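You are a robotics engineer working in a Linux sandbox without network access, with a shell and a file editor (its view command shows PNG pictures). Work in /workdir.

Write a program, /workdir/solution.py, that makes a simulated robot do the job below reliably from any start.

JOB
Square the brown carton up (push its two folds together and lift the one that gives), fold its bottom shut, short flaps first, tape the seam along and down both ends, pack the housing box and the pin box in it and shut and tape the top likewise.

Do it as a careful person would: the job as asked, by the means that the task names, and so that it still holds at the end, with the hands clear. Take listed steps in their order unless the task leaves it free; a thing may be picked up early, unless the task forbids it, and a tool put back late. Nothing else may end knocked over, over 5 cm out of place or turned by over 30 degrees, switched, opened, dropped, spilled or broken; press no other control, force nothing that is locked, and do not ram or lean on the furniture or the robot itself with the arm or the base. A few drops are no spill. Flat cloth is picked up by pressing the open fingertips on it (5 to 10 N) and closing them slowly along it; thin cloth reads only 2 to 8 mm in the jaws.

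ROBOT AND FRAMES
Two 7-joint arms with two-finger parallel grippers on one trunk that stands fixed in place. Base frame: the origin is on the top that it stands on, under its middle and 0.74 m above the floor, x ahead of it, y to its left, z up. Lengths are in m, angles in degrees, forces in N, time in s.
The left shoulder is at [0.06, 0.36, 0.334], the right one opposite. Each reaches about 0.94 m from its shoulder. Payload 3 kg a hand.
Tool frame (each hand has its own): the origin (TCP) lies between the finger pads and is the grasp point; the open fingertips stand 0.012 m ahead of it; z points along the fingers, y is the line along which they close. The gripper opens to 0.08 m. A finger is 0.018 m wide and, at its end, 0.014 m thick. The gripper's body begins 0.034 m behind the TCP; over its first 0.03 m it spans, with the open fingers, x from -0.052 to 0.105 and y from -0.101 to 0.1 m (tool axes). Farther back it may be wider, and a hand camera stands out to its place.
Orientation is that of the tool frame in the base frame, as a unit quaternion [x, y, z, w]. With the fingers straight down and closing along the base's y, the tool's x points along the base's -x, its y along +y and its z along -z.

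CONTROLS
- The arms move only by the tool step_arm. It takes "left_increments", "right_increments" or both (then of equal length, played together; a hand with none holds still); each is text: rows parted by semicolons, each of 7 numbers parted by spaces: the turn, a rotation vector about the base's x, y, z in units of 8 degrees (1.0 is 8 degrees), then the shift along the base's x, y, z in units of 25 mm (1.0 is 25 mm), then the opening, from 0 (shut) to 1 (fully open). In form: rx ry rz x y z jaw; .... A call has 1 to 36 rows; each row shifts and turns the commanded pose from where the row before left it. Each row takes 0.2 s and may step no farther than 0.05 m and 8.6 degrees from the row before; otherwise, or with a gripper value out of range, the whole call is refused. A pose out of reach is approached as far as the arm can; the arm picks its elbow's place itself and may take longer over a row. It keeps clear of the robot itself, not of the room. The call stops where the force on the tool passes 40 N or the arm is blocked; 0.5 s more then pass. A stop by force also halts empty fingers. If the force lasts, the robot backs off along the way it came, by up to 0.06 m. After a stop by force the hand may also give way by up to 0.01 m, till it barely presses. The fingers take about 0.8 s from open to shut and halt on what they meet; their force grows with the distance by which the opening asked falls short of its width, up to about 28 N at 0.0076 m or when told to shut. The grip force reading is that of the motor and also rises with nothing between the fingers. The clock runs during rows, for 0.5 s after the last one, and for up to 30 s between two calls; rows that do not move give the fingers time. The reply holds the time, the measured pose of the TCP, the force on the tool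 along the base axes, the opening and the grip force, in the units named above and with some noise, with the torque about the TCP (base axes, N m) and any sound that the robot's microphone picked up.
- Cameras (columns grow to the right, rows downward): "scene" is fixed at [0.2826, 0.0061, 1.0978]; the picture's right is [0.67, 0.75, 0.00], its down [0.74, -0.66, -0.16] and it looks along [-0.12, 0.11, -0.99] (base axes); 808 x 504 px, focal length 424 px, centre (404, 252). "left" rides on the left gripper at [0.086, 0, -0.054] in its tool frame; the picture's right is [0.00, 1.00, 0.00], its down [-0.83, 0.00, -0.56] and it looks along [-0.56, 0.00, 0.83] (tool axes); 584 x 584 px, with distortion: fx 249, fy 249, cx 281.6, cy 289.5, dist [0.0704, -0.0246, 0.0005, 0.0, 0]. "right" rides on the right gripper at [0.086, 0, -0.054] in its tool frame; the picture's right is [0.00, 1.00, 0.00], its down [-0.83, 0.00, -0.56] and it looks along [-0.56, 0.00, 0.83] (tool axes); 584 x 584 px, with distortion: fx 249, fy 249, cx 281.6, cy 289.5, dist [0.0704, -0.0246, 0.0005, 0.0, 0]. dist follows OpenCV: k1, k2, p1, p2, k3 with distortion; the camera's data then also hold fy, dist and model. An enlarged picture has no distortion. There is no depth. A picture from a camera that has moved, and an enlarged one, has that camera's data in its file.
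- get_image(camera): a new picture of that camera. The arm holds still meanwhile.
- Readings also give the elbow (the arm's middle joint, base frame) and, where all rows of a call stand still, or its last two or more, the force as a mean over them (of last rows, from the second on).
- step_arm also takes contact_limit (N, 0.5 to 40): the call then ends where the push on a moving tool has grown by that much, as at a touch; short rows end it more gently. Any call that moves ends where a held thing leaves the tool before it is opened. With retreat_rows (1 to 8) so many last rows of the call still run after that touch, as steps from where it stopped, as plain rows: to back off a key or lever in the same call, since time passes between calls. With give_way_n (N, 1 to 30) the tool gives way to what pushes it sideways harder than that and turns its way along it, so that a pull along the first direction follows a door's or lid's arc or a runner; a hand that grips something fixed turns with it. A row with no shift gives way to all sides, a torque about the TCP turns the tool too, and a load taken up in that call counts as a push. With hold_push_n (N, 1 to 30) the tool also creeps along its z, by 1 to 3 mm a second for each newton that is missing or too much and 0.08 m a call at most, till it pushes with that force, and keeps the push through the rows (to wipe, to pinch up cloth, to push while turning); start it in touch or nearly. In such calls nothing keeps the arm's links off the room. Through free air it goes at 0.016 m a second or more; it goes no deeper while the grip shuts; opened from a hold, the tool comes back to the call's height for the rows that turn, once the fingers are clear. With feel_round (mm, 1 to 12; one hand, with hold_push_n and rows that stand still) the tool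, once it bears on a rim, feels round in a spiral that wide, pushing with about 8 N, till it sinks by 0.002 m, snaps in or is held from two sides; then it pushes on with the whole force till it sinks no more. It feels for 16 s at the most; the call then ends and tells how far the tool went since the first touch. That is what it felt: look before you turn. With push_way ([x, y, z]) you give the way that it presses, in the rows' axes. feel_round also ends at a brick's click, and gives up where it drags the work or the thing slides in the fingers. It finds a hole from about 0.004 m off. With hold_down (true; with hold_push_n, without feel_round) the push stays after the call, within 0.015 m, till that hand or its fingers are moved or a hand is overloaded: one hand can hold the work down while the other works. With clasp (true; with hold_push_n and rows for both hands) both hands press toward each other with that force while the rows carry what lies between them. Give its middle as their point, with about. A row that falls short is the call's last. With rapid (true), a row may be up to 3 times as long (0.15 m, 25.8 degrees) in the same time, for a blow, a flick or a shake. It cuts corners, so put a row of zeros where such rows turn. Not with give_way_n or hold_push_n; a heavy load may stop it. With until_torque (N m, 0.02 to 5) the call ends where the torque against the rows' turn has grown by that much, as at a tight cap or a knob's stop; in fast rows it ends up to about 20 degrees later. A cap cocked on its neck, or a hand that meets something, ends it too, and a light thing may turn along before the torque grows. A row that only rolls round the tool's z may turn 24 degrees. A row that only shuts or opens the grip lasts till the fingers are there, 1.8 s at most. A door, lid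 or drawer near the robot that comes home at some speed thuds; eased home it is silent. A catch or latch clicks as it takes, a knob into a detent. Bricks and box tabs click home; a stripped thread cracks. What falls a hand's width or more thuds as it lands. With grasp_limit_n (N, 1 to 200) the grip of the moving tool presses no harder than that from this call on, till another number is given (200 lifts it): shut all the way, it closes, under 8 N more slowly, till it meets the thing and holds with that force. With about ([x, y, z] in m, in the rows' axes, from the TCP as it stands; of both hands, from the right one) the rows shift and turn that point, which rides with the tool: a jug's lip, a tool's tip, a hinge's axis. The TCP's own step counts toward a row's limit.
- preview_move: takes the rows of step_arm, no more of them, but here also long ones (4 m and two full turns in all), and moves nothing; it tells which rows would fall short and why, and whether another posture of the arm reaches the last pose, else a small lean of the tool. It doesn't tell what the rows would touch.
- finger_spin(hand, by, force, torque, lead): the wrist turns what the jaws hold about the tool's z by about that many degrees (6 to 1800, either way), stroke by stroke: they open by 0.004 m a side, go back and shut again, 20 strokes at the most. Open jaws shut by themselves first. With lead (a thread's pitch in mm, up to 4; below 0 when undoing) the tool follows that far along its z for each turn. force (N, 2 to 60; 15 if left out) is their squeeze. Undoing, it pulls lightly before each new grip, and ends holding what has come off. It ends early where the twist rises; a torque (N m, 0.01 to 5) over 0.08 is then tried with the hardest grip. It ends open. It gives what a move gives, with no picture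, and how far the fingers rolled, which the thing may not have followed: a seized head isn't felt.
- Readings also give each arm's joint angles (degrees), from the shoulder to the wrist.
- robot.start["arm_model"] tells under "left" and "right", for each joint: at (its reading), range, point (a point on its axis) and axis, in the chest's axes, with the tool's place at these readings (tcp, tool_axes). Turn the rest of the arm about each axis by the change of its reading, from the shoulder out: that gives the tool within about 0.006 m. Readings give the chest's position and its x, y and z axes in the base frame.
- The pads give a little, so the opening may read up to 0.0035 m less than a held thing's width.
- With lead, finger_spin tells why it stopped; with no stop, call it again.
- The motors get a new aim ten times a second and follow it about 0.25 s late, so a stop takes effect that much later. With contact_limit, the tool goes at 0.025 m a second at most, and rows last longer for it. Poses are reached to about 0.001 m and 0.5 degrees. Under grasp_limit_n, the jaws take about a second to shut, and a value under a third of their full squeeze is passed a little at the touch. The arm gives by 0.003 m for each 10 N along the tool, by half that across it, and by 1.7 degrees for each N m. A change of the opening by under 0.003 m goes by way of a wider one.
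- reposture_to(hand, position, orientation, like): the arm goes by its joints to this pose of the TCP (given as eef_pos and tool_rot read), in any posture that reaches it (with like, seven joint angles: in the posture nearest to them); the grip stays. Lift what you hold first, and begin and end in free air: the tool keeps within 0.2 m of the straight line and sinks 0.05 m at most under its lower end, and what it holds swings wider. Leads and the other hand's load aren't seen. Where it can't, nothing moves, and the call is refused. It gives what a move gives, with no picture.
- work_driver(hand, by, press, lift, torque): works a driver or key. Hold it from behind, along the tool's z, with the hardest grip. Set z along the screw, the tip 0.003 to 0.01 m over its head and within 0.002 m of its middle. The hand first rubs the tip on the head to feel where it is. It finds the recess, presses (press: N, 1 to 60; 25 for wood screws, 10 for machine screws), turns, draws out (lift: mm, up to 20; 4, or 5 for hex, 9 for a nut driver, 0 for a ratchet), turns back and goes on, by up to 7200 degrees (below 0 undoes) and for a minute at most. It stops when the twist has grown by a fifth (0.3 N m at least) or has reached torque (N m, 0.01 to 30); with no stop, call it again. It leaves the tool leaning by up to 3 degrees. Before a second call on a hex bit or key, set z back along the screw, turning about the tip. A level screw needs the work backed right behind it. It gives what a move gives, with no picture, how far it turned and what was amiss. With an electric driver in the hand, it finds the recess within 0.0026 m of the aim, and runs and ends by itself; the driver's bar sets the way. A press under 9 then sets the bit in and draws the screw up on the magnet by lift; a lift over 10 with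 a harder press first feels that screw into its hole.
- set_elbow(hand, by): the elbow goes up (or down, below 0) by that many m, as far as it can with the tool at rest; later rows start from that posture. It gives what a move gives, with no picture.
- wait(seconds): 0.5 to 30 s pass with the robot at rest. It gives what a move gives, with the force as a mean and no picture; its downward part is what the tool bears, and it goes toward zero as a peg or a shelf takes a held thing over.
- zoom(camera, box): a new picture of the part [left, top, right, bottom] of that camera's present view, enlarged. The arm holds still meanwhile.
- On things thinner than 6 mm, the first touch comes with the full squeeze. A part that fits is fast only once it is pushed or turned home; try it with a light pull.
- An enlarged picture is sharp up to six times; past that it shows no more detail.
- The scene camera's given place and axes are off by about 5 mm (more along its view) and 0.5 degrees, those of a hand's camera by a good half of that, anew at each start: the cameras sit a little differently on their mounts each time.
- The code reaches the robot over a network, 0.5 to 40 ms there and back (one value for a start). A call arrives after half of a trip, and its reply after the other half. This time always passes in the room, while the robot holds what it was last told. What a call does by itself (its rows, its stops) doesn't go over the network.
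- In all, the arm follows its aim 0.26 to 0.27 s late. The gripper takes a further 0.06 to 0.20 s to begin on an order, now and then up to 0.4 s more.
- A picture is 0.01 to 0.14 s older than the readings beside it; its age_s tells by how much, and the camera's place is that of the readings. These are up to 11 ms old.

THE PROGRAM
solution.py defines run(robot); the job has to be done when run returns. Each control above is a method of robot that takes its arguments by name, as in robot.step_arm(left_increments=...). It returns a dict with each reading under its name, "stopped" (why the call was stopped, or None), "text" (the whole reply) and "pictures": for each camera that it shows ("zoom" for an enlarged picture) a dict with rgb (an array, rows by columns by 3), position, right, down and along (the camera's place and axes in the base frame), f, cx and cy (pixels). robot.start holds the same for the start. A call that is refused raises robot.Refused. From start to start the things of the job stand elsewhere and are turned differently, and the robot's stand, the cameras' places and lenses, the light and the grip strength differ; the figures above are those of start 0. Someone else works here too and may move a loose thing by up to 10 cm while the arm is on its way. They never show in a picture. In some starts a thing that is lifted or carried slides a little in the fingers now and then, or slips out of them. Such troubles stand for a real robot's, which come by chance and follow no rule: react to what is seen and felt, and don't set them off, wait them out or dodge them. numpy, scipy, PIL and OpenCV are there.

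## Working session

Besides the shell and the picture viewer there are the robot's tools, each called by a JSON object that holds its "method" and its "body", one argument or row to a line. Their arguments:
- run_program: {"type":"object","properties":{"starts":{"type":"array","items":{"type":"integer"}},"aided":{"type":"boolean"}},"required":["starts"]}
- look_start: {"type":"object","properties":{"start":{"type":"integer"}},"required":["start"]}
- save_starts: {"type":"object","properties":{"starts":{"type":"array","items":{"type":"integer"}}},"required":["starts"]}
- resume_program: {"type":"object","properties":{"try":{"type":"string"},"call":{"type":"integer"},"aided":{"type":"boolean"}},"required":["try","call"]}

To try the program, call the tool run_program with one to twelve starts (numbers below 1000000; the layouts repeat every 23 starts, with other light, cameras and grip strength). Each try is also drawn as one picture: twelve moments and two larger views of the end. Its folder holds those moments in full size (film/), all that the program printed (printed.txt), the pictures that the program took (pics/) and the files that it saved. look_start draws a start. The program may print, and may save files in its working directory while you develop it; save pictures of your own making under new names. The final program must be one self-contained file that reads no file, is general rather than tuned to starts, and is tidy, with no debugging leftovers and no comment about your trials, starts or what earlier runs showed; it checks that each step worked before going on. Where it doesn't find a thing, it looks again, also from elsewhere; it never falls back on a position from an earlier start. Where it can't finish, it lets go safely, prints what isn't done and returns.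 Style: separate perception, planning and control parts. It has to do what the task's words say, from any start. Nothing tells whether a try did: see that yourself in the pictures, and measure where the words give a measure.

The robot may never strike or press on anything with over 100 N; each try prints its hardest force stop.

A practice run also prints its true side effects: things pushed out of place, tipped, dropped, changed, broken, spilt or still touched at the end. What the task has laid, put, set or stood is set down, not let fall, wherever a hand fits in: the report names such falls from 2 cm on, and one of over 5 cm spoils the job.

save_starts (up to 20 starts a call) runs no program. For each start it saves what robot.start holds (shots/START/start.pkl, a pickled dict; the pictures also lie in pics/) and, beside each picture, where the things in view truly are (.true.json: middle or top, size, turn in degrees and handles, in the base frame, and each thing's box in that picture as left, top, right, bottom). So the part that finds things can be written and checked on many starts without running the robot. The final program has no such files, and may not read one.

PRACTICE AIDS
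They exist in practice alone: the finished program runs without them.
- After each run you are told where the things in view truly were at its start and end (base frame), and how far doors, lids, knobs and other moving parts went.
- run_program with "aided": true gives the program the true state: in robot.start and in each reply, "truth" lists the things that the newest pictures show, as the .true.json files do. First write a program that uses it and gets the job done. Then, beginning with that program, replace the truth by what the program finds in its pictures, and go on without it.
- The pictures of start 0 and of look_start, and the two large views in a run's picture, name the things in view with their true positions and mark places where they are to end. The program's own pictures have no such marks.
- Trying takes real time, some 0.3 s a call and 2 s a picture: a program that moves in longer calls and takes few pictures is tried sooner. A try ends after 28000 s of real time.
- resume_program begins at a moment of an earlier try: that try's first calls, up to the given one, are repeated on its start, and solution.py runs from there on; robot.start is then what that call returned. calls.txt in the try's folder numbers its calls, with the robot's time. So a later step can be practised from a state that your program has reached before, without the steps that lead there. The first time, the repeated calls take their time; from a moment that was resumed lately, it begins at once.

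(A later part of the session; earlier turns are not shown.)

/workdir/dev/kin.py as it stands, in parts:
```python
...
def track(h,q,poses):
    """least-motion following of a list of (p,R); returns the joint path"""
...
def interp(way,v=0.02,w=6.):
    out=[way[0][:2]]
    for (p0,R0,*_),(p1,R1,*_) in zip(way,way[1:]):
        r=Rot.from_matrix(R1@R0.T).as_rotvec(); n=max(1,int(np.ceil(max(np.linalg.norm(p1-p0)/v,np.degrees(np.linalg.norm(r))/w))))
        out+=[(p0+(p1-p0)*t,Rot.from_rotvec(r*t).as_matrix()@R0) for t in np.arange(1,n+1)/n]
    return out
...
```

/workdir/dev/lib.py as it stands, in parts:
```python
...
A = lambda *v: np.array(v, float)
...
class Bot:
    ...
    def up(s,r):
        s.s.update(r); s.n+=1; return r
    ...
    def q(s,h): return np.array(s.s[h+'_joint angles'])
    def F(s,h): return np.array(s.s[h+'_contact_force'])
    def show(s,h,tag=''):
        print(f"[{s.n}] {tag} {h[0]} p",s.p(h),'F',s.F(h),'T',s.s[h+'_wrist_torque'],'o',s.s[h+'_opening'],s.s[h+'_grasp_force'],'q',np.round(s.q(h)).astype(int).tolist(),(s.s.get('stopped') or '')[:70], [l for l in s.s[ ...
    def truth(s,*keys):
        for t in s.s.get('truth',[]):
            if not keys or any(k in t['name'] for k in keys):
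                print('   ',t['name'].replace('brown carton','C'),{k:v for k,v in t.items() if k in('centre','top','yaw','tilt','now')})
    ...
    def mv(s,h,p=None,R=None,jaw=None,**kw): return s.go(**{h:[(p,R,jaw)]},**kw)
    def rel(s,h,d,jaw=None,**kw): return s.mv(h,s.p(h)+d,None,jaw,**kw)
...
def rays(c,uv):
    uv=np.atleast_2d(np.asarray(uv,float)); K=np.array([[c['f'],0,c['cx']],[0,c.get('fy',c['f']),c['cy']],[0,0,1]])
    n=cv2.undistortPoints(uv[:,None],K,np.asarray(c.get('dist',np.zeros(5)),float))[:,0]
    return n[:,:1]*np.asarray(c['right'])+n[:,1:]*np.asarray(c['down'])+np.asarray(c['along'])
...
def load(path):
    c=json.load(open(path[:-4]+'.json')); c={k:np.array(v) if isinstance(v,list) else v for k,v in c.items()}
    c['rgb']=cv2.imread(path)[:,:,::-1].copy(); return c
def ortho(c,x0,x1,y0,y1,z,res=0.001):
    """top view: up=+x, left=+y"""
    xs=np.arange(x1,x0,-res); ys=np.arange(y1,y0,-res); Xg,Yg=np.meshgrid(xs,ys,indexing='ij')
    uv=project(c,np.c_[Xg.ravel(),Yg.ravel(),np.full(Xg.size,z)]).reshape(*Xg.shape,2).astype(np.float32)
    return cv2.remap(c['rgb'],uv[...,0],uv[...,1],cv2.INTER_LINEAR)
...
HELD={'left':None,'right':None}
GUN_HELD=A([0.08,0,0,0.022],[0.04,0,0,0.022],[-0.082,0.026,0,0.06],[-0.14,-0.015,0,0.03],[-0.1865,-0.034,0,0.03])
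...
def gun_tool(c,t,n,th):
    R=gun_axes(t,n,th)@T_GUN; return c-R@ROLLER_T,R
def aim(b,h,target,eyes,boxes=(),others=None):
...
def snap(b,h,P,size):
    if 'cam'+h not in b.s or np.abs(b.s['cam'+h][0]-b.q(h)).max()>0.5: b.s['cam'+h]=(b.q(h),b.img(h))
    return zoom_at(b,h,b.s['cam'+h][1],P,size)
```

```bash
cd /workdir; cat dev/kin.py
```

```text
import numpy as np
from scipy.spatial.transform import Rotation as Rot
np.set_printoptions(precision=4, suppress=True, linewidth=160)
X,Y,Z=np.eye(3)
MIR=np.diag([1.,-1,1])
SH=np.array([0.06,-0.36,0.334])
LO=np.array([-164,-99,-164,6,-164,-33,-209.]); HI=np.array([164,99,164,174,164,179,119.])
UP,OFF,FORE,WR,TOOL=0.316,0.0825,0.384,0.088,0.207
def _r(axis,a):
    c,s=np.cos(a),np.sin(a); R=np.zeros(np.shape(a)+(3,3)); i,j=(axis+1)%3,(axis+2)%3
    R[...,axis,axis]=1; R[...,i,i]=c; R[...,j,j]=c; R[...,i,j]=-s; R[...,j,i]=s; return R
def chain(q):
    """right arm. returns frames and points; q (...,7) degrees"""
    a=np.radians(np.asarray(q,float))
    R2=_r(2,a[...,0])@_r(1,a[...,1]); R3=R2@_r(2,a[...,2]); R4=R3@_r(1,a[...,3]); R5=R4@_r(2,a[...,4]); R6=R5@_r(1,a[...,5])
    R7=R6@_r(2,a[...,6])
    U=SH+R3[...,2]*UP; E=U+R3[...,0]*OFF; Fo=E-R4[...,0]*OFF; W=Fo+R4[...,2]*FORE
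    P7=W-R6[...,0]*WR; T=P7+R6[...,2]*TOOL
    return dict(R2=R2,R3=R3,R4=R4,R5=R5,R6=R6,R=R7,U=U,E=E,F=Fo,W=W,P7=P7,p=T)
def mirror(h,p,R):
    return (p,R) if h=='right' else (np.asarray(p)@MIR,MIR@R@MIR)
def fk(h,q):
    c=chain(q); return mirror(h,c['p'],c['R'])
Q7=np.arange(-207,118,2.)
def ik(h,p,R,q7=Q7,margin=0.):
    p,R=mirror(h,np.asarray(p,float),R)
    q7=np.asarray(q7,float); R6=R@_r(2,-np.radians(q7))
    W=p-R[:,2]*TOOL+R6[...,0]*WR-SH; d=np.linalg.norm(W,axis=1)
    l1,l2=np.hypot(UP,OFF),np.hypot(FORE,OFF)
    with np.errstate(invalid='ignore'):
        q4=np.arccos((d*d-l1*l1-l2*l2)/(2*l1*l2))+np.arctan2(OFF,UP)+np.arctan2(OFF,FORE)
        # shoulder-to-wrist vector in the forearm's frame
        vx=OFF*np.cos(q4)-UP*np.sin(q4)-OFF; vz=OFF*np.sin(q4)+UP*np.cos(q4)+FORE
        w=np.einsum('nji,nj->ni',R6,W); base=np.arctan2(-w[:,0],w[:,2]); dl=np.arccos(vz/np.hypot(w[:,0],w[:,2]))
        out=[]
        for sg in (1,-1):
            q6=base+sg*dl; R5=R6@_r(1,-q6); u=np.einsum('nji,nj->ni',R5,W)
            q5=np.arctan2(-u[:,1]/vx,u[:,0]/vx); R3=R5@_r(2,-q5)@_r(1,-q4)
            for s2 in (1,-1):
                q2=s2*np.arccos(np.clip(R3[:,2,2],-1,1)); q1=np.arctan2(s2*R3[:,1,2],s2*R3[:,0,2]); q3=np.arctan2(s2*R3[:,2,1],-s2*R3[:,2,0])
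                out.append(np.c_[np.degrees(np.c_[q1,q2,q3,q4,q5]),(np.degrees(q6)+90)%360-90,q7])
        q=np.vstack(out)
        return q[np.all((q>=LO+margin)&(q<=HI-margin),axis=1)]
def jmargin(q): return np.minimum(q-LO,HI-q).min(axis=-1)
HAND=np.array([[0,y,-0.066,0.034] for y in (-0.068,-0.034,0,0.034,0.068)]+[[0.088,0,-0.058,0.02],[0.055,0,-0.07,0.014],[-0.04,0,-0.064,0.02]])
def spheres(h,q):
    """(...,n,3) centres; radii. order: shoulder(2) upper(3) elbow(2) fore(5) wrist(2) link7(4) hand(8) fingers(3)"""
    c=chain(q); y2=c['R2'][...,1]; z3=c['R3'][...,2]; y4=c['R4'][...,1]; z5=c['R5'][...,2]; y5=c['R5'][...,1]; z7=c['R'][...,2]
    L=[(SH+y2*0.06,.065),(SH-y2*0.06,.065),(SH+z3*0.1,.062),(SH+z3*0.17,.06),(SH+z3*0.24,.06),(c['E']+y4*0.05,.062),(c['E']-y4*0.05,.062),
       (c['W']-z5*0.31,.06),(c['W']-z5*0.23,.06),(c['W']-z5*0.17+y5*0.05,.045),(c['W']-z5*0.12+y5*0.08,.035),(c['W']-z5*0.06+y5*0.08,.04),
       (c['W']+y5*0.075,.052),(c['W'],.055),
       (c['P7']-z7*0.04,.046),(c['P7']+z7*0.01,.048),(c['P7']+z7*0.06,.046),(c['P7']+z7*0.09,.046)]
    for s in HAND: L.append((c['p']+c['R']@s[:3],s[3]))
    for y in (-0.045,0,0.045): L.append((c['p']+c['R']@np.array([0,y,-0.012]),.014))
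    C=np.stack([a for a,_ in L],axis=-2); r=np.array([b for _,b in L])
    return (C if h=='right' else C@MIR),r
_B=np.array([[0.06,-0.36,0.05,0.075],[0.06,-0.36,0.12,0.065],[0.06,-0.36,0.19,0.06],[0.06,-0.36,0.26,0.06],[0.06,-0.43,0.06,0.08]])
BASES=np.vstack([_B,_B*[1,-1,1,1]])
POST=np.array([[0,0,0.03,0.055],[0,0,0.08,0.055]]+[[-0.02,0,z,0.028] for z in np.arange(0.12,1.0,0.04)])
def gap(C,r,O):
    return (np.linalg.norm(C[...,:,None,:]-O[:,:3],axis=-1)-r[:,None]-O[:,3]).min(axis=(-1,-2))
def box_gap(C,r,box):
    c,R,hs=box; d=np.abs((C-c)@R)-hs
    return (np.linalg.norm(np.maximum(d,0),axis=-1)+np.minimum(d.max(-1),0)-r)
def clearance(h,q,other=None,boxes=(),parts=False):
    C,r=spheres(h,q)
    o={'base':gap(C[...,5:,:],r[5:],BASES),'post':gap(C,r,POST),
       'self':(np.linalg.norm(C[...,10:,None,:]-C[...,None,:5,:],axis=-1)-r[10:,None]-r[:5]).min(axis=(-1,-2)),
       'fold':(np.linalg.norm(C[...,18:,None,:]-C[...,None,7:12,:],axis=-1)-r[18:,None]-r[7:12]).min(axis=(-1,-2)),
       'table':(C[...,:18,2]-r[:18]).min(-1)}
    if other is not None:
        Co,ro=spheres('left' if h=='right' else 'right',other); o['other']=gap(C,r,np.c_[Co,ro])
    for i,b in enumerate(boxes): o[f'box{i}']=box_gap(C,r,b).min(-1)
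    return o if parts else np.min(list(o.values()),axis=0)
def jac(q):
    c=chain(q); ax=np.array([Z,c['R2'][:,1],c['R3'][:,2],c['R4'][:,1],c['R5'][:,2],c['R6'][:,1],c['R'][:,2]])
    P=np.array([SH,SH,SH,c['E'],c['W'],c['W'],c['P7']])
    return c['p'],c['R'],np.vstack([np.cross(ax,c['p']-P).T,ax.T])
def track(h,q,poses):
    """least-motion following of a list of (p,R); returns the joint path"""
    out=[]
    for p,R in poses:
        qs=ik(h,p,R,np.clip(q[6]+np.arange(-20,20.1,0.5),LO[6],HI[6]))
        if len(qs)==0: return None
        d=np.linalg.norm(qs-q,axis=1)
        if d.min()>40: return None
        q=qs[d.argmin()]; out.append(q)
    return np.array(out)
def interp(way,v=0.02,w=6.):
    out=[way[0][:2]]
    for (p0,R0,*_),(p1,R1,*_) in zip(way,way[1:]):
        r=Rot.from_matrix(R1@R0.T).as_rotvec(); n=max(1,int(np.ceil(max(np.linalg.norm(p1-p0)/v,np.degrees(np.linalg.norm(r))/w))))
        out+=[(p0+(p1-p0)*t,Rot.from_rotvec(r*t).as_matrix()@R0) for t in np.arange(1,n+1)/n]
    return out
def rate(h,qs,**kw):
    return np.minimum(np.minimum(jmargin(qs),25)/25,np.minimum(clearance(h,qs,**kw),0.05)/0.05)
def best_start(h,way,near=None,n=14,**kw):
    """posture at way[0] from which the path is followed with the widest margins"""
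    poses=interp(way); qs=ik(h,*poses[0])
    if not len(qs): return None,-9,None
    sc=rate(h,qs,**kw)-0.001*np.abs(qs[:,[2,4]]).sum(1)
    if near is not None: sc=sc-0.001*np.abs(qs-near).sum(1)
    best=(None,-9,None); seen=[]; bs=-9
    for i in np.argsort(-sc):
        if any(np.abs(qs[i]-s).max()<15 for s in seen): continue
        seen.append(qs[i]); path=track(h,qs[i],poses)
        if path is not None:
            r=rate(h,path,**kw).min(); s=r-0.001*np.abs(qs[i,[2,4]]).sum()-(0 if near is None else 0.001*np.abs(qs[i]-near).sum())
            if s>bs: best=(qs[i],r,path); bs=s
        if len(seen)>=n: break
    return best
def body(h,q,held=None):
    C,r=spheres(h,q)
    if held is not None:
        p,R=fk(h,q); C=np.concatenate([C,p[...,None,:]+np.einsum('...ij,kj->...ki',R,held[:,:3])],axis=-2); r=np.r_[r,held[:,3]]
    return C,r
def free_gap(h,q,other=None,boxes=(),held=None,other_held=None):
    C,r=body(h,q,held); g=[clearance(h,q),(C[...,18:,2]-r[18:]).min(-1)]
    if held is not None:
        n=len(held); g+=[gap(C[...,-n:,:],r[-n:],np.vstack([BASES,POST])),(np.linalg.norm(C[...,-n:,None,:]-C[...,None,:12,:],axis=-1)-r[-n:,None]-r[:12]).min(axis=(-1,-2))]
    if other is not None:
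        Co,ro=body('left' if h=='right' else 'right',other,other_held); g.append(gap(C,r,np.c_[Co,ro]))
    g+=[box_gap(C,r,b).min(-1) for b in boxes]
    return np.min(g,axis=0)
def plan(h,q0,q1,want=0.03,seed=0,**kw):
    g0,g1=free_gap(h,q0,**kw),free_gap(h,q1,**kw); rg=np.random.default_rng(seed)
    def ok(a,b):
        n=int(np.abs(a-b).max()/3)+2; P=a+(b-a)*np.linspace(0,1,n)[:,None]
        need=np.minimum(want,np.minimum(g0-0.003+0.0008*np.maximum(np.abs(P-q0).max(1)-4,0),g1-0.003+0.0008*np.maximum(np.abs(P-q1).max(1)-4,0)))
        return np.all(free_gap(h,P,**kw)>=need)
    if ok(q0,q1): return [q1]
    T=[([q0],[-1]),([q1],[-1])]
    for it in range(3000):
        (Na,Pa),(Nb,Pb)=T[it%2],T[1-it%2]
        s=rg.uniform(LO+8,HI-8) if it%5==4 else np.clip(q0+(q1-q0)*rg.uniform()+rg.normal(0,35,7),LO+8,HI-8)
        i=np.linalg.norm(np.array(Na)-s,axis=1).argmin(); d=s-Na[i]; new=Na[i]+d*min(1,rg.uniform(10,50)/np.abs(d).max())
        if not ok(Na[i],new): continue
        Na.append(new); Pa.append(i); j=np.linalg.norm(np.array(Nb)-new,axis=1).argmin()
        if ok(new,Nb[j]):
            def back(N,P,k):
                o=[]
                while k>=0: o.append(N[k]); k=P[k]
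                return o
            path=back(Na,Pa,len(Na)-1)[::-1]+back(Nb,Pb,j)
            if it%2: path=path[::-1]
            for _ in range(40):
                if len(path)<3: break
                i=rg.integers(0,len(path)-2); j=rg.integers(i+2,len(path))
                if ok(path[i],path[j]): path=path[:i+1]+path[j:]
            return path[1:]
    return None
```

```bash
cd /workdir; cat dev/lib.py; cat dev/sheet.py dev/film.py; cat solution.py
```

```text
import numpy as np, cv2, json, pickle
from scipy.spatial.transform import Rotation as Rot
np.set_printoptions(precision=4, suppress=True, linewidth=160)
A = lambda *v: np.array(v, float)
def unit(v): v=np.asarray(v,float); return v/np.linalg.norm(v)
def rot(axis, deg): return Rot.from_rotvec(unit(axis)*np.radians(deg)).as_matrix()
X,Y,Z=np.eye(3)
DOWN=np.diag([-1.,1,-1])
def down(yaw): return rot(Z,yaw)@DOWN
def frame(z, x):
    z=unit(z); x=np.asarray(x,float); x=unit(x-z*(x@z)); return np.column_stack([x,np.cross(z,x),z])
def rv(R): return Rot.from_matrix(R).as_rotvec()
def skew(a): return np.array([[0,-a[2],a[1]],[a[2],0,-a[0]],[-a[1],a[0],0]])
class Kin:
    def __init__(s, m, chest=(0,0,0.334)):
        s.at=np.array(m['at']); s.rng=np.array(m['range']); s.p=np.array(m['point'])+chest
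        s.a=np.array([unit(a) for a in m['axis']]); s.tcp=np.array(m['tcp'])+chest
        s.R=Rot.from_matrix(np.array(m['tool_axes']).T).as_matrix()
        s.K=[skew(a) for a in s.a]; s.K2=[k@k for k in s.K]
    def fk(s,q,full=False):
        R=np.eye(3); t=np.zeros(3); P=np.empty((7,3)); Ax=np.empty((7,3)); d=np.radians(np.asarray(q)-s.at)
        for i in range(7):
            P[i]=R@s.p[i]+t; Ax[i]=R@s.a[i]
            Ri=np.eye(3)+np.sin(d[i])*s.K[i]+(1-np.cos(d[i]))*s.K2[i]
            R=R@Ri; t=P[i]-R@s.p[i]
        p=R@s.tcp+t
        return (p,R@s.R,P,Ax) if full else (p,R@s.R)
    def ik(s,p,R,q0,margin=3,it=60,centre=0.0):
        q=np.array(q0,float); lo,hi=s.rng[:,0]+margin,s.rng[:,1]-margin
        for k in range(it):
            pc,Rc,P,Ax=s.fk(q,True)
            e=np.r_[p-pc,0.3*rv(R@Rc.T)]
            n=np.linalg.norm(e)
            if n<2e-4 and (centre==0 or k>it//2): return q
            if n>0.1: e*=0.1/n
            J=np.vstack([np.cross(Ax,pc-P).T,0.3*Ax.T])
            free=np.ones(7)
            for _ in range(2):
                Jf=J*free
                Ji=Jf.T@np.linalg.inv(Jf@Jf.T+1e-4*np.eye(6))
                dq=Ji@e
                if centre and k<=it//2:
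                    u=(q-(lo+hi)/2)/((hi-lo)/2)
                    dq+=(np.eye(7)-Ji@Jf)@(-centre*u**5*free)
                bad=((q<=lo)&(dq<0))|((q>=hi)&(dq>0))
                if not bad.any(): break
                free[bad]=0
            q=np.clip(q+np.degrees(dq),lo,hi)
        return None
    def margin(s,q): return np.min(np.minimum(q-s.rng[:,0],s.rng[:,1]-q))
    def solve(s,p,R,q0=None,n=12,seed=0):
        rg=np.random.default_rng(seed); out=[]
        for k in range(n):
            q=q0 if (k==0 and q0 is not None) else np.r_[rg.uniform(-150,150),rg.uniform(-60,60),rg.uniform(-60,60),rg.uniform(80,160),rg.uniform(-90,90),rg.uniform(10,120),rg.uniform(-180,100)]
            q=s.ik(p,R,q,centre=0.3)
            if q is not None: out.append(q)
        return out
def model():
    d=pickle.load(open('/workdir/shots/0/start.pkl','rb'))
    return {h:Kin(d['arm_model'][h]) for h in ('left','right')}
class Bot:
    def __init__(s,robot):
        s.r=robot; s.s=dict(robot.start); s.k=model(); s.n=0
        s.jaw={h:min(1,s.s[h+'_opening']/0.08) if s.s[h+'_grasp_force']<3 else 0 for h in ('left','right')}
    def up(s,r):
        s.s.update(r); s.n+=1; return r
    def p(s,h): return np.array(s.s[h+'_eef_pos'])
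    def R(s,h): return Rot.from_quat(s.s[h+'_tool_rot']).as_matrix()
    def q(s,h): return np.array(s.s[h+'_joint angles'])
    def F(s,h): return np.array(s.s[h+'_contact_force'])
    def show(s,h,tag=''):
        print(f"[{s.n}] {tag} {h[0]} p",s.p(h),'F',s.F(h),'T',s.s[h+'_wrist_torque'],'o',s.s[h+'_opening'],s.s[h+'_grasp_force'],'q',np.round(s.q(h)).astype(int).tolist(),(s.s.get('stopped') or '')[:70], [l for l in s.s['text'].split('\n') if not any(l.startswith(k) for k in ('time_s','left','right','chest','stop'))] or '')
    def truth(s,*keys):
        for t in s.s.get('truth',[]):
            if not keys or any(k in t['name'] for k in keys):
                print('   ',t['name'].replace('brown carton','C'),{k:v for k,v in t.items() if k in('centre','top','yaw','tilt','now')})
    def rows(s,h,poses,v=0.03,w=7.):
        """poses: list of (p,R,jaw); returns list per segment of row counts and a sampler"""
    def go(s,left=None,right=None,v=0.03,w=6.,settle=1,**kw):
        """left/right: list of waypoints (p,R[,jaw]) ; played together"""
        W={h:x for h,x in (('left',left),('right',right)) if x is not None}
        for h in W:
            if isinstance(W[h],tuple): W[h]=[W[h]]
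        cur={h:(s.p(h),s.R(h),s.jaw[h]) for h in W}; rows={h:[] for h in W}
        for i in range(max(len(x) for x in W.values())):
            nx={}
            for h in W:
                t=W[h][i] if i<len(W[h]) else cur[h]
                nx[h]=(cur[h][0] if t[0] is None else np.asarray(t[0],float),cur[h][1] if t[1] is None else t[1],t[2] if len(t)>2 and t[2] is not None else cur[h][2])
            n=max(1,*[int(np.ceil(max(np.linalg.norm(nx[h][0]-cur[h][0])/v,np.degrees(np.linalg.norm(rv(nx[h][1]@cur[h][1].T)))/w)-1e-6)) for h in W])
            for h in W:
                r=np.r_[np.degrees(rv(nx[h][1]@cur[h][1].T))/8/n,(nx[h][0]-cur[h][0])/0.025/n,nx[h][2]]
                rows[h]+=[r]*n
            cur=nx
        for h in W:
            rows[h]+=[np.r_[np.zeros(6),cur[h][2]]]*settle; s.jaw[h]=cur[h][2]
        N=len(next(iter(rows.values())))
        for a in range(0,N,36):
            r=s.up(s.r.step_arm(**{h+'_increments':'; '.join(' '.join(f'{x:.5f}' for x in row) for row in rows[h][a:a+36]) for h in W},**kw))
            if r['stopped']: break
        return r
    def mv(s,h,p=None,R=None,jaw=None,**kw): return s.go(**{h:[(p,R,jaw)]},**kw)
    def rel(s,h,d,jaw=None,**kw): return s.mv(h,s.p(h)+d,None,jaw,**kw)
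    def post(s,h,p,R,like=None):
        kw={} if like is None else dict(like=[float(x) for x in like])
        return s.up(s.r.reposture_to(hand=h,position=[float(x) for x in p],orientation=Rot.from_matrix(R).as_quat().tolist(),**kw))
    def img(s,c):
        r=s.r.get_image(camera=c); s.n+=1
        if 'truth' in r: s.s['truth']=r['truth']
        return r['pictures'][c]
    def zoom(s,c,box):
        r=s.r.zoom(camera=c,box=[int(x) for x in box]); s.n+=1
        if 'truth' in r: s.s['truth']=r['truth']
        return r['pictures']['zoom']
    def wait(s,t): return s.up(s.r.wait(seconds=t))
CAM=A(0.086,0,-0.054); CAMZ=unit([-0.56,0,0.83])
def look_pose(eye,target,xdir):
    """tool pose whose camera sits at eye and looks at target, with tool x roughly along xdir"""
    Rc=frame(np.asarray(target)-eye,xdir); R=Rc@frame(CAMZ,X).T
    return np.asarray(eye)-R@CAM,R
def project(c,P):
    P=np.atleast_2d(P)-np.asarray(c['position']); z=P@c['along']; x=P@c['right']/z; y=P@c['down']/z
    if 'dist' in c:
        k1,k2,p1,p2,k3=c['dist']; r2=x*x+y*y; g=1+k1*r2+k2*r2**2+k3*r2**3
        x,y=x*g+2*p1*x*y+p2*(r2+2*x*x),y*g+p1*(r2+2*y*y)+2*p2*x*y
    return np.c_[c['cx']+c['f']*x,c['cy']+c.get('fy',c['f'])*y]
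def rays(c,uv):
    uv=np.atleast_2d(np.asarray(uv,float)); K=np.array([[c['f'],0,c['cx']],[0,c.get('fy',c['f']),c['cy']],[0,0,1]])
    n=cv2.undistortPoints(uv[:,None],K,np.asarray(c.get('dist',np.zeros(5)),float))[:,0]
    return n[:,:1]*np.asarray(c['right'])+n[:,1:]*np.asarray(c['down'])+np.asarray(c['along'])
def on_z(c,uv,z):
    d=rays(c,uv); o=np.asarray(c['position']); return o+d*((z-o[2])/d[:,2])[:,None]
def load(path):
    c=json.load(open(path[:-4]+'.json')); c={k:np.array(v) if isinstance(v,list) else v for k,v in c.items()}
    c['rgb']=cv2.imread(path)[:,:,::-1].copy(); return c
def ortho(c,x0,x1,y0,y1,z,res=0.001):
    """top view: up=+x, left=+y"""
    xs=np.arange(x1,x0,-res); ys=np.arange(y1,y0,-res); Xg,Yg=np.meshgrid(xs,ys,indexing='ij')
    uv=project(c,np.c_[Xg.ravel(),Yg.ravel(),np.full(Xg.size,z)]).reshape(*Xg.shape,2).astype(np.float32)
    return cv2.remap(c['rgb'],uv[...,0],uv[...,1],cv2.INTER_LINEAR)
def zoom_at(b,cam,c,P,size):
    uv=project(c,P)[0]; h=c['f']*size/2/((np.asarray(P)-c['position'])@c['along'])
    H,W=c['rgb'].shape[:2]; h=max(h,30)
    return b.zoom(cam,[max(0,uv[0]-h),max(0,uv[1]-h),min(W,uv[0]+h),min(H,uv[1]+h)])
def best_q(b,h,p,R):
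    k=b.k[h]; q0=b.q(h); qs=k.solve(p,R,q0)
    if not qs: return None
    return min(qs,key=lambda q:np.abs(q-q0).max()+0.2*np.abs(q-q0).sum()-3*min(k.margin(q),20))
def jump(b,h,p,R):
    q=best_q(b,h,p,R); print('like',None if q is None else q.round())
    try: b.post(h,p,R,q); b.show(h)
    except b.r.Refused as e: print('refused',e)
import kin
OTHER={'left':'right','right':'left'}
def begin(b,h,way,boxes=(),verbose=True):
    """reposture to way[0] in the posture best for the way"""
    q,r,path=kin.best_start(h,way,near=b.q(h),other=b.q(OTHER[h]),boxes=boxes)
    if verbose: print('begin',h,None if q is None else q.round(),round(r,2),None if q is None else path[-1].round())
    joint_move(b,h,q,boxes); return path
HELD={'left':None,'right':None}
GUN_HELD=A([0.08,0,0,0.022],[0.04,0,0,0.022],[-0.082,0.026,0,0.06],[-0.14,-0.015,0,0.03],[-0.1865,-0.034,0,0.03])
def joint_move(b,h,q,boxes=()):
    way=kin.plan(h,b.q(h),q,other=b.q(OTHER[h]),boxes=boxes,held=HELD[h],other_held=HELD[OTHER[h]])
    if len(way)>1: print('  via',len(way)-1)
    for w in way:
        q0=b.q(h); n=int(np.ceil(np.abs(w-q0).max()/60))
        for i in range(1,n+1):
            qi=q0+(w-q0)*i/n; b.post(h,*kin.fk(h,qi),like=qi)
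            if b.s['stopped'] or np.abs(b.q(h)-qi).max()>12: print('  joint_move off',qi.round()); b.show(h)
PARK=A(-20,-25,0,125,0,70,-20)
def park(b,h): joint_move(b,h,PARK)
def ang(b,cam='scene',pos=False):
    b.img(cam); o=[]
    for t in b.s['truth']:
        if 'carton' in t['name'] and 'inside' not in t['name']:
            n=''.join(w[0] if w not in('bottom','back') else {'bottom':'B','back':'k'}[w] for w in t['name'].split()[2:]) or 'C'
            o.append(f"{n}:{t['now']}"+(str(t['centre']) if pos else '') if 'now' in t else f"{n}:{t['centre']},{t['yaw']},{t['tilt']}")
    print('    ',' '.join(sorted(o)))
def gun_axes(t,n,th):
    c,s=np.cos(np.radians(th)),np.sin(np.radians(th)); x=-t*c-n*s; y=-t*s+n*c
    return np.column_stack([x,y,np.cross(x,y)])
T_GUN=np.diag([-1.,1,-1]); ROLLER_T=A(-0.1865,-0.034,0)
def gun_tool(c,t,n,th):
    R=gun_axes(t,n,th)@T_GUN; return c-R@ROLLER_T,R
def aim(b,h,target,eyes,boxes=(),others=None):
    best=None; others=[b.q(OTHER[h])] if others is None else others
    for eye in np.atleast_2d(eyes):
      for a in range(0,360,30):
        d=unit(np.asarray(target)-eye); x0=unit(np.cross(d,Z if abs(d[2])<0.95 else X)); p,R=look_pose(eye,target,rot(d,a)@x0)
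        qs=kin.ik(h,p,R,kin.Q7[::3],6)
        if len(qs):
            g=np.min([kin.free_gap(h,qs,other=o,boxes=boxes,other_held=HELD[OTHER[h]]) for o in others],axis=0)
            sc=np.minimum(g,0.05)/0.05-0.001*np.abs(qs-b.q(h)).sum(1)
            if best is None or sc.max()>best[0]: best=(sc.max(),qs[sc.argmax()],eye,g[sc.argmax()])
    print('aim',best[2:]); joint_move(b,h,best[1],boxes)
def snap(b,h,P,size):
    if 'cam'+h not in b.s or np.abs(b.s['cam'+h][0]-b.q(h)).max()>0.5: b.s['cam'+h]=(b.q(h),b.img(h))
    return zoom_at(b,h,b.s['cam'+h][1],P,size)
"""sheet.py run [first [last]] [-c cols] [-h height] : contact sheet of a run's pictures -> view/a.png"""
import sys,glob,cv2,numpy as np,os
a=sys.argv[1:]; cols=3; H=420
if '-c' in a: i=a.index('-c'); cols=int(a[i+1]); del a[i:i+2]
if '-h' in a: i=a.index('-h'); H=int(a[i+1]); del a[i:i+2]
pat=''
if '-n' in a: i=a.index('-n'); pat=a[i+1]; del a[i:i+2]
runs=sorted(glob.glob('/workdir/runs/*'),key=lambda s:int(os.path.basename(s).split('_')[0]))
run=runs[-1] if (not a or a[0]=='.') else [r for r in runs if int(os.path.basename(r).split('_')[0])==int(a[0])][0]
fs=sorted(glob.glob(run+'/pics/*.png')); num=lambda f:int(os.path.basename(f).split('_')[0])
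if len(a)>1 and ',' in a[1]: fs=[f for f in fs if num(f) in [int(x) for x in a[1].split(',') if x]]
else: fs=[f for f in fs if (int(a[1]) if len(a)>1 else 1)<=num(f)<=(int(a[2]) if len(a)>2 else 9999)]
fs=[f for f in fs if pat in os.path.basename(f)]
ims=[]
for f in fs:
    im=cv2.imread(f); im=cv2.resize(im,(int(im.shape[1]*H/im.shape[0]),H),interpolation=cv2.INTER_AREA)
    g=np.percentile(im,98); im=np.clip(im*(235/max(g,120)),0,255).astype(np.uint8)
    cv2.putText(im,os.path.basename(f)[:-4],(4,16),0,0.5,(0,255,255),1); ims.append(im)
rows=[np.hstack(ims[i:i+cols]) for i in range(0,len(ims),cols)]; W=max(r.shape[1] for r in rows)
cv2.imwrite('/workdir/view/a.png',np.vstack([np.pad(r,((0,0),(0,W-r.shape[1]),(0,0))) for r in rows])); print(run,len(fs))
import sys,glob,cv2,numpy as np,os
runs=sorted(glob.glob('/workdir/runs/*'),key=lambda s:int(os.path.basename(s).split('_')[0]))
run=runs[-1] if sys.argv[1]=='.' else [r for r in runs if int(os.path.basename(r).split('_')[0])==int(sys.argv[1])][0]
fs=sorted(glob.glob(run+'/film/*.png')); idx=[int(x) for x in sys.argv[2].split(',')] if len(sys.argv)>2 else range(len(fs))
ims=[]
for i in idx:
    im=cv2.imread(fs[i]); im=cv2.resize(im,(520,324) if len(idx)>4 else (700,437),interpolation=cv2.INTER_AREA); g=np.percentile(im,98); im=np.clip(im*(235/max(g,120)),0,255).astype(np.uint8); cv2.putText(im,os.path.basename(fs[i]),(4,16),0,0.5,(0,255,255),1); ims.append(im)
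c=3 if len(idx)>4 else 2
while len(ims)%c: ims.append(ims[0]*0)
cv2.imwrite('/workdir/view/a.png',np.vstack([np.hstack(ims[i:i+c]) for i in range(0,len(ims),c)]))
import sys; sys.path.insert(0,'/workdir/dev')
from lib import *
def run(robot):
    b=Bot(robot); HELD['left']=GUN_HELD
    t=-Y; n=Z; c=A(0.24,0.08,0.014+0.012)
    b.mv('left',*gun_tool(c+Z*0.01,t,n,60),settle=4); b.show('left')
    oth=kin.track('left',b.q('left'),kin.interp([gun_tool(c,t,n,60),gun_tool(c+t*0.1,t,n,60)],v=0.05))
    aim(b,'right',c+t*0.03,[A(x,y,z) for x in (0.05,0.12,0.45) for y in (0.0,-0.1,0.1) for z in (0.08,0.15)],others=oth)
    snap(b,'right',c+Z*0.02,0.15)
    b.rel('left',-Z*0.03,v=0.002,contact_limit=3); b.show('left')
    for i in range(8):
        b.rel('left',t*0.01,v=0.005,settle=3); b.show('left')
        if i in(0,3,7): snap(b,'right',c+t*0.01*i+Z*0.02,0.17)
    b.truth('gun')
```

View /workdir/start0/pics/000_scene.png

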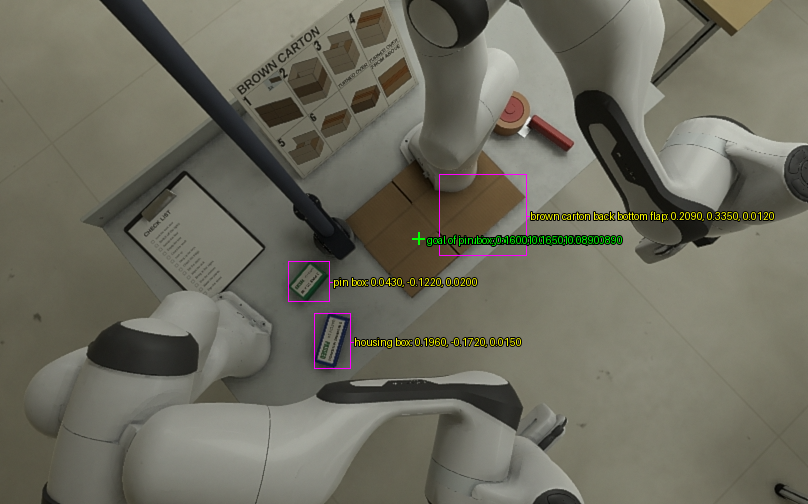

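```bash
cd /workdir; cat shots/0/pics/000_scene.true.json 2>/dev/null | python3 -c "
import json,sys
d=json.load(sys.stdin)
for t in (d if isinstance(d,list) else d.get('things',d)): print(t)
" | cut -c1-420; ls shots/0 shots/0/pics; cat runs/016_start0/calls.txt | tail -30 | cut -c1-200
```

```text
{'name': 'housing box', 'centre': [0.196, -0.172, 0.015], 'size': [0.125, 0.054, 0.03], 'yaw': -57.0, 'tilt': 0, 'foot_top_z': [0.0, 0.03], 'box': [314, 313, 350, 368]}
{'name': 'brown carton inside', 'top': [0.16, 0.165, 0.089], 'size': [0.228, 0.158], 'yaw': 90.0}
{'name': 'pin box', 'centre': [0.043, -0.122, 0.02], 'size': [0.085, 0.056, 0.04], 'yaw': -80.0, 'tilt': 0, 'foot_top_z': [0.0, 0.04], 'box': [288, 261, 329, 301]}
{'name': 'brown carton back bottom flap', 'centre': [0.209, 0.335, 0.012], 'handles': [[0.244, 0.374, 0.012]], 'moves': 'turns', 'axis': [0.0, 1.0, 0.0], 'pivot': [0.166, 0.335, 0.012], 'now': 0.0, 'shut_open': [90.0, 0.0], 'box': [439, 174, 526, 255]}
shots/0:
pics
start.pkl

shots/0/pics:
000_left.json
000_left.png
000_left.true.json
000_right.json
000_right.png
000_right.true.json
000_scene.json
000_scene.png
000_scene.true.json
32 69.1 s step_arm
33 72.6 s wait
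34 75.5 s step_arm
35 78.5 s reposture_to
36 80.9 s reposture_to
37 83.2 s reposture_to
38 85.7 s wait
39 88.4 s step_arm
40 92.0 s reposture_to
41 93.9 s reposture_to
42 95.7 s reposture_to
43 97.3 s reposture_to
44 99.4 s reposture_to
45 101.4 s reposture_to
46 102.6 s reposture_to
47 103.7 s reposture_to
48 103.7 s get_image
49 103.7 s zoom
50 105.7 s step_arm
51 107.2 s step_arm
52 107.2 s zoom
53 108.7 s step_arm
54 110.2 s step_arm
55 111.8 s step_arm
56 111.8 s zoom
57 113.3 s step_arm
58 114.8 s step_arm
59 116.3 s step_arm
60 117.9 s step_arm
61 117.9 s zoom
```

```bash
cd /workdir; python3 -c "
import cv2,numpy as np
ims=[]
for s in (15,9,14,4,2,6):
    im=cv2.imread(f'shots/{s}/pics/000_scene.png'); im=cv2.resize(im,(640,int(im.shape[0]*640/im.shape[1]))); im=cv2.copyMakeBorder(im,0,max(0,420-im.shape[0]),0,0,0)[:420]
    g=np.percentile(im,98); im=np.clip(im*(235/max(g,120)),0,255).astype(np.uint8)
    cv2.putText(im,str(s),(4,16),0,0.6,(0,255,255),2); ims.append(im)
cv2.imwrite('view/a.png',np.vstack([np.hstack(ims[i:i+2]) for i in (0,2,4)]))
import json
for s in range(23):
    c=json.load(open(f'shots/{s}/pics/000_scene.json')); print(s,np.round(c['position'],2),np.round(c['along'],2),round(c['f']),cv2.imread(f'shots/{s}/pics/000_scene.png').shape)
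"
```

```text
0 [0.28 0.01 1.1 ] [-0.12  0.11 -0.99] 424 (504, 808, 3)
1 [ 0.38 -0.08  1.06] [-0.26  0.16 -0.95] 491 (504, 808, 3)
2 [-0.06 -0.06  1.07] [ 0.2  -0.01 -0.98] 570 (504, 808, 3)
3 [-0.08 -0.06  1.12] [ 0.33  0.03 -0.94] 504 (504, 808, 3)
4 [-0.05  0.    1.1 ] [ 0.26 -0.   -0.97] 436 (504, 808, 3)
5 [ 0.01 -0.11  1.08] [ 0.12  0.01 -0.99] 578 (504, 808, 3)
6 [0.35 0.01 1.09] [-0.27  0.09 -0.96] 605 (504, 808, 3)
7 [ 0.44 -0.05  1.11] [-0.36  0.09 -0.93] 667 (504, 808, 3)
8 [0.6  0.06 1.06] [-0.45  0.05 -0.89] 660 (504, 808, 3)
9 [-0.03  0.05  1.02] [ 0.18 -0.26 -0.95] 392 (504, 808, 3)
10 [-0.09 -0.09  1.06] [ 0.22  0.02 -0.97] 608 (504, 808, 3)
11 [-0.06 -0.11  1.12] [ 0.21  0.03 -0.98] 692 (504, 808, 3)
12 [ 0.03 -0.04  1.08] [ 0.08 -0.02 -1.  ] 448 (504, 808, 3)
13 [-0.1   0.03  1.11] [ 0.33 -0.03 -0.94] 602 (504, 808, 3)
14 [-0.01  0.12  1.05] [ 0.12 -0.32 -0.94] 409 (504, 808, 3)
15 [-0.77  0.54  1.46] [ 0.53 -0.37 -0.76] 692 (504, 808, 3)
16 [0.3  0.05 1.1 ] [-0.24  0.09 -0.97] 588 (504, 808, 3)
17 [0.46 0.08 1.05] [-0.36 -0.01 -0.93] 662 (504, 808, 3)
18 [0.54 0.03 1.03] [-0.45  0.07 -0.89] 692 (504, 808, 3)
19 [0.28 0.06 1.09] [-0.18  0.06 -0.98] 654 (504, 808, 3)
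20 [0.42 0.11 1.12] [-0.29 -0.04 -0.96] 682 (504, 808, 3)
21 [-0.01  0.04  1.06] [ 0.12 -0.18 -0.98] 466 (504, 808, 3)
22 [0.29 0.16 1.07] [-0.16 -0.11 -0.98] 675 (504, 808, 3)
```

View /workdir/view/a.png

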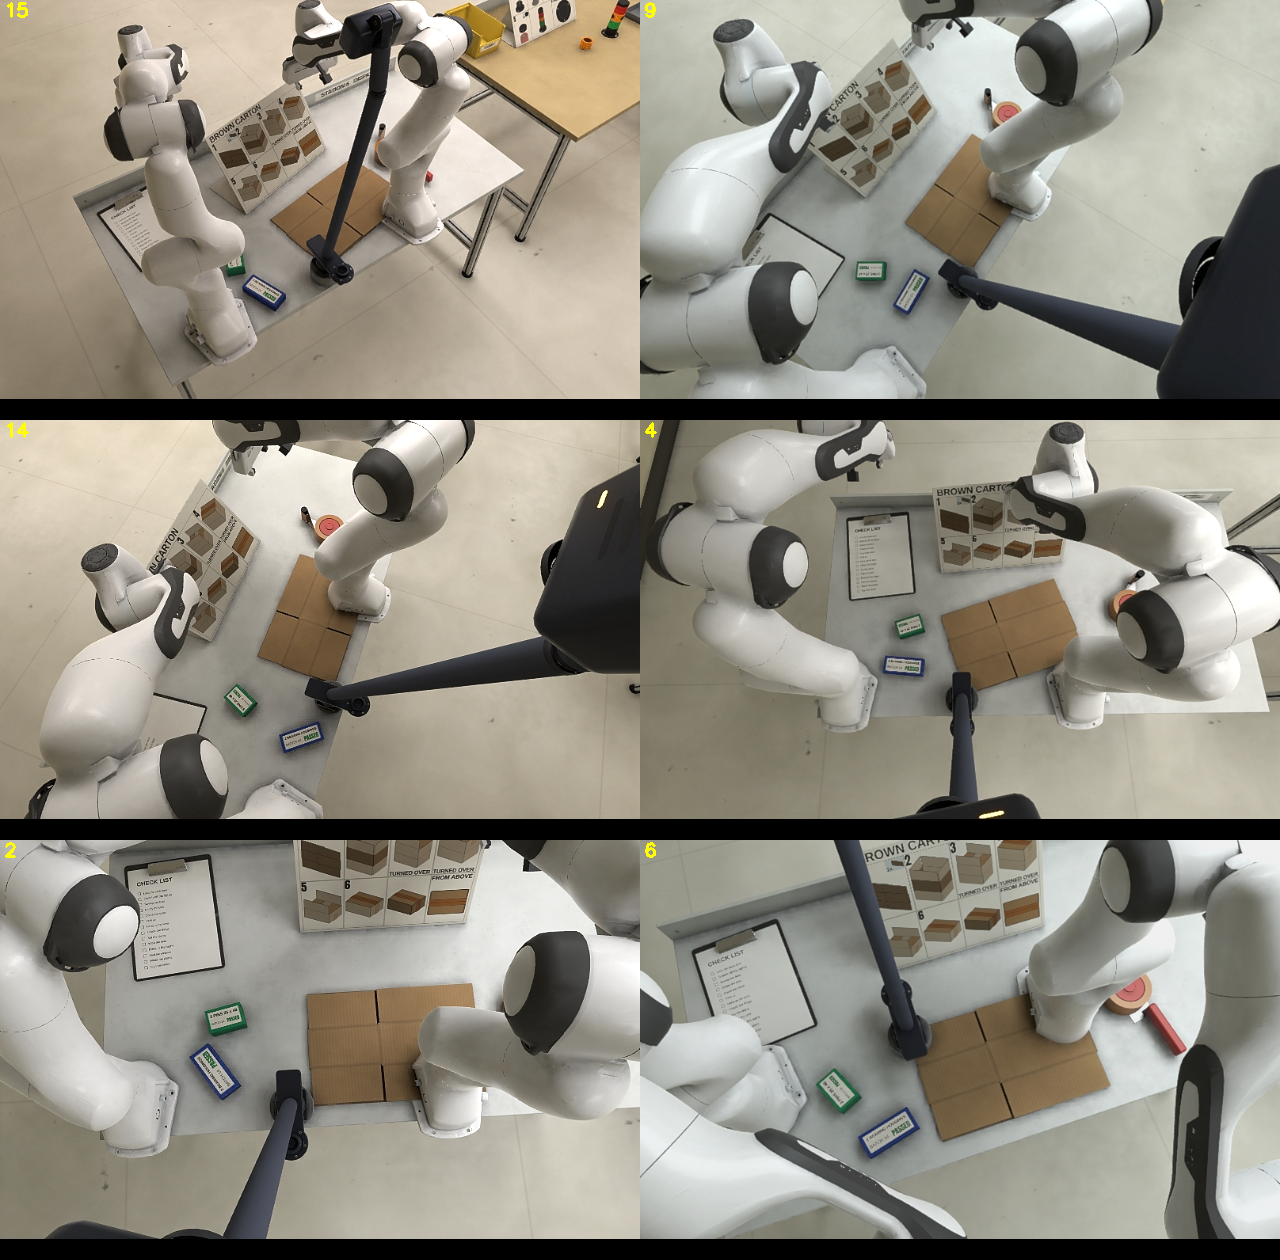

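```bash
cd /workdir; cat > dev/t.py <<'E'
import sys; sys.path.insert(0,'/workdir/dev')
from lib import *
ims=[]
for s in (15,4,2,6):
    c=load(f'/workdir/shots/{s}/pics/000_scene.png')
    im=ortho(c,-0.2,0.3,-0.55,0.55,0.01,0.0016)[:,:,::-1].copy()
    g=np.percentile(im,98); im=np.clip(im*(235/max(g,120)),0,255).astype(np.uint8)
    for x in np.arange(-0.2,0.3,0.1): cv2.line(im,(0,int((0.3-x)/0.0016)),(im.shape[1],int((0.3-x)/0.0016)),(0,255,255),1)
    for y in np.arange(-0.5,0.55,0.1): cv2.line(im,(int((0.55-y)/0.0016),0),(int((0.55-y)/0.0016),999),(0,255,255),1)
    ims.append(im)
cv2.imwrite('/workdir/view/a.png',np.vstack([np.hstack(ims[:2]),np.hstack(ims[2:])]))
E
python3 dev/t.py
```

```text
(no output)
```

View /workdir/view/a.png

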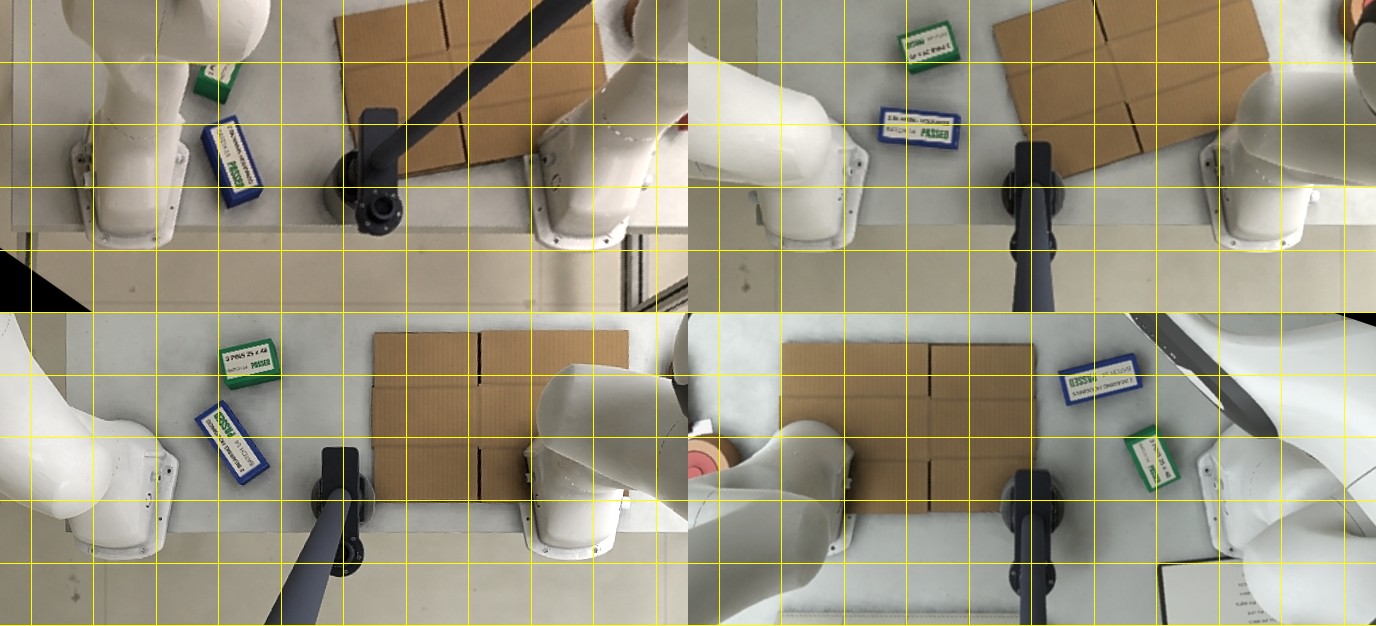

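```bash
cd /workdir; cat > dev/t.py <<'E'
import sys; sys.path.insert(0,'/workdir/dev')
from lib import *
c=load(f'/workdir/shots/15/pics/000_scene.png')
for uv in [(316,243),(344,273),(330,255),(378,92),(380,55),(370,28)]:
    d=rays(c,A(*uv)*808/640)[0]; o=c['position']; print(uv,o+d*(-o[1]/d[1]))
E
python3 dev/t.py
```

```text
(316, 243) [0.0209 0.     0.1445]
(344, 273) [-0.1169  0.      0.1571]
(330, 255) [-0.0495  0.      0.1656]
(378, 92) [-0.1819  0.      0.8325]
(380, 55) [-0.1776  0.      0.9084]
(370, 28) [-0.1463  0.      0.9441]
```

```bash
cd /workdir; python3 - <<'E'
import re
s=open('dev/kin.py').read()
s=s.replace("[0.06,-0.43,0.06,0.08]])","[-0.02,-0.36,0.06,0.075]])")
s=re.sub(r"POST=np.array.*\n","POST=np.array([[0,0,0.03,0.055],[0,0,0.08,0.055],[0.03,0,0.14,0.035],[-0.03,0,0.14,0.04],[-0.09,0,0.14,0.04],[-0.15,0,0.95,0.1]]+[[-0.02-0.24*(z-0.16),0,z,0.03] for z in np.arange(0.18,0.9,0.04)])\n",s)
open('dev/kin.py','w').write(s)
E
cat > solution.py <<'E'
import sys; sys.path.insert(0,'/workdir/dev')
from lib import *
def run(robot):
    b=Bot(robot); HELD['left']=GUN_HELD
    t=-Y; n=Z; c=A(0.24,0.08,0.014+0.012)
    b.mv('left',*gun_tool(c+Z*0.01,t,n,60),settle=4); b.show('left')
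    oth=kin.track('left',b.q('left'),kin.interp([gun_tool(c,t,n,60),gun_tool(c+t*0.1,t,n,60)],v=0.05))
    aim(b,'right',c+t*0.03,[A(x,y,z) for x in (0.1,0.45) for y in (0.0,-0.1,0.1,0.2) for z in (0.08,0.15)],others=oth)
    snap(b,'right',c+Z*0.02,0.15)
    b.rel('left',-Z*0.03,v=0.002,contact_limit=3); b.show('left')
    def st(d): 
        b.up(robot.step_arm(left_increments=f'0 0 0 {d[0]/.025} {d[1]/.025} {d[2]/.025} 0;'+'0 0 0 0 0 0 0;'*2+'0 0 0 0 0 0 0')); b.show('left')
    for i in range(8):
        st(-Z*0.0015)
        if b.F('left')[2]>3: break
    snap(b,'right',c+Z*0.02,0.15)
    for i in range(10):
        st(t*0.008)
        if i in(1,4,9): snap(b,'right',c+t*0.008*i+Z*0.02,0.17)
    b.truth('gun')
E
```

```text
(no output)
```

{"method": "resume_program", "body": {
  "try": "014_start0",
  "call": 38,
  "aided": true
}}

```text
start 0: the program crashed; ended at 88 s after 1 calls; force stops 0; side effects: dp gun is still touched; picture: runs/017_start0/film.png
truly, at the start (base frame, m): housing box middle [0.196, -0.172, 0.015], turned -57.0 degrees; brown carton inside top [0.16, 0.165, 0.089], turned 90.0 degrees; pin box middle [0.043, -0.122, 0.02], turned -80.0 degrees; brown carton back bottom flap middle [0.209, 0.335, 0.012], turned to 0.0 degrees (shut 90.0, open 0.0)
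truly, at the end (base frame, m): housing box middle [0.15, 0.78, 0.015], turned 0.0 degrees; pin box middle [0.041, -0.141, 0.02], turned -92.0 degrees; red tape gun middle [0.241, 0.053, 0.184], turned 83.0 degrees; brown carton left wall middle [0.219, -0.078, 0.009], turned to 2.0 degrees (shut 90.0, open 0.0); brown carton front top flap middle [0.148, -0.007, 0.002], turned to 0.0 degrees (shut 90.0, open 0.0); brown carton back wall middle [0.304, 0.109, 0.012], turned to 178.0 degrees (shut 90.0, open 0.0); brown carton left top flap middle [0.137, -0.04, 0.009], turned to 0.1 degrees (shut 90.0, open 0.0); brown carton back top flap middle [0.219, 0.148, 0.012], turned to 0.0 degrees (shut 90.0, open 0.0); brown carton front bottom flap middle [0.319, -0.085, 0.002], turned to 0.0 degrees (shut 90.0, open 0.0); brown carton left bottom flap middle [0.301, -0.115, 0.008], turned to 0.3 degrees (shut 90.0, open 0.0)
truly, parts that move: brown carton back bottom flap turns from 90 (shut) to 0 (open) degrees: 0 at the start, 0 to 0 on the way, 0 at the end; brown carton left wall turns from 90 (shut) to 0 (open) degrees: 2 at the start, 2 to 2 on the way, 2 at the end; brown carton back wall turns from 90 (shut) to 0 (open) degrees: 178 at the start, 178 to 178 on the way, 178 at the end; brown carton front top flap turns from 90 (shut) to 0 (open) degrees: 0 at the start, 0 to 0 on the way, 0 at the end; brown carton left top flap turns from 90 (shut) to 0 (open) degrees: 0.1 at the start, 0.1 to 0.1 on the way, 0.1 at the end; brown carton back top flap turns from 90 (shut) to 0 (open) degrees: 0 at the start, 0 to 0 on the way, 0 at the end; brown carton front bottom flap turns from 90 (shut) to 0 (open) degrees: 0 at the start, 0 to 0 on the way, 0 at the end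; brown carton left bottom flap turns from 90 (shut) to 0 (open) degrees: 0.3 at the start, 0.3 to 0.3 on the way, 0.3 at the end
[1]  l p [0.2395 0.0149 0.2156] F [-0.8  0.  -4.9] T [-0.26, 0.0, 0.01] o 0.022 28.2 q [36, 28, 3, 119, 43, 114, 53]  
aim (array([0.45, 0.2 , 0.08]), np.float64(0.030780538074288738))
Traceback (most recent call last):
  File "solution.py", line 8, in run
    aim(b,'right',c+t*0.03,[A(x,y,z) for x in (0.1,0.45) for y in (0.0,-0.1,0.1,0.2) for z in (0.08,0.15)],others=oth)
    ~~~^^^^^^^^^^^^^^^^^^^^^^^^^^^^^^^^^^^^^^^^^^^^^^^^^^^^^^^^^^^^^^^^^^^^^^^^^^^^^^^^^^^^^^^^^^^^^^^^^^^^^^^^^^^^^^^
  File "/workdir/dev/lib.py", line 195, in aim
    print('aim',best[2:]); joint_move(b,h,best[1],boxes)
                           ~~~~~~~~~~^^^^^^^^^^^^^^^^^^^
  File "/workdir/dev/lib.py", line 164, in joint_move
    if len(way)>1: print('  via',len(way)-1)
       ~~~^^^^^
TypeError: object of type 'NoneType' has no len()
```

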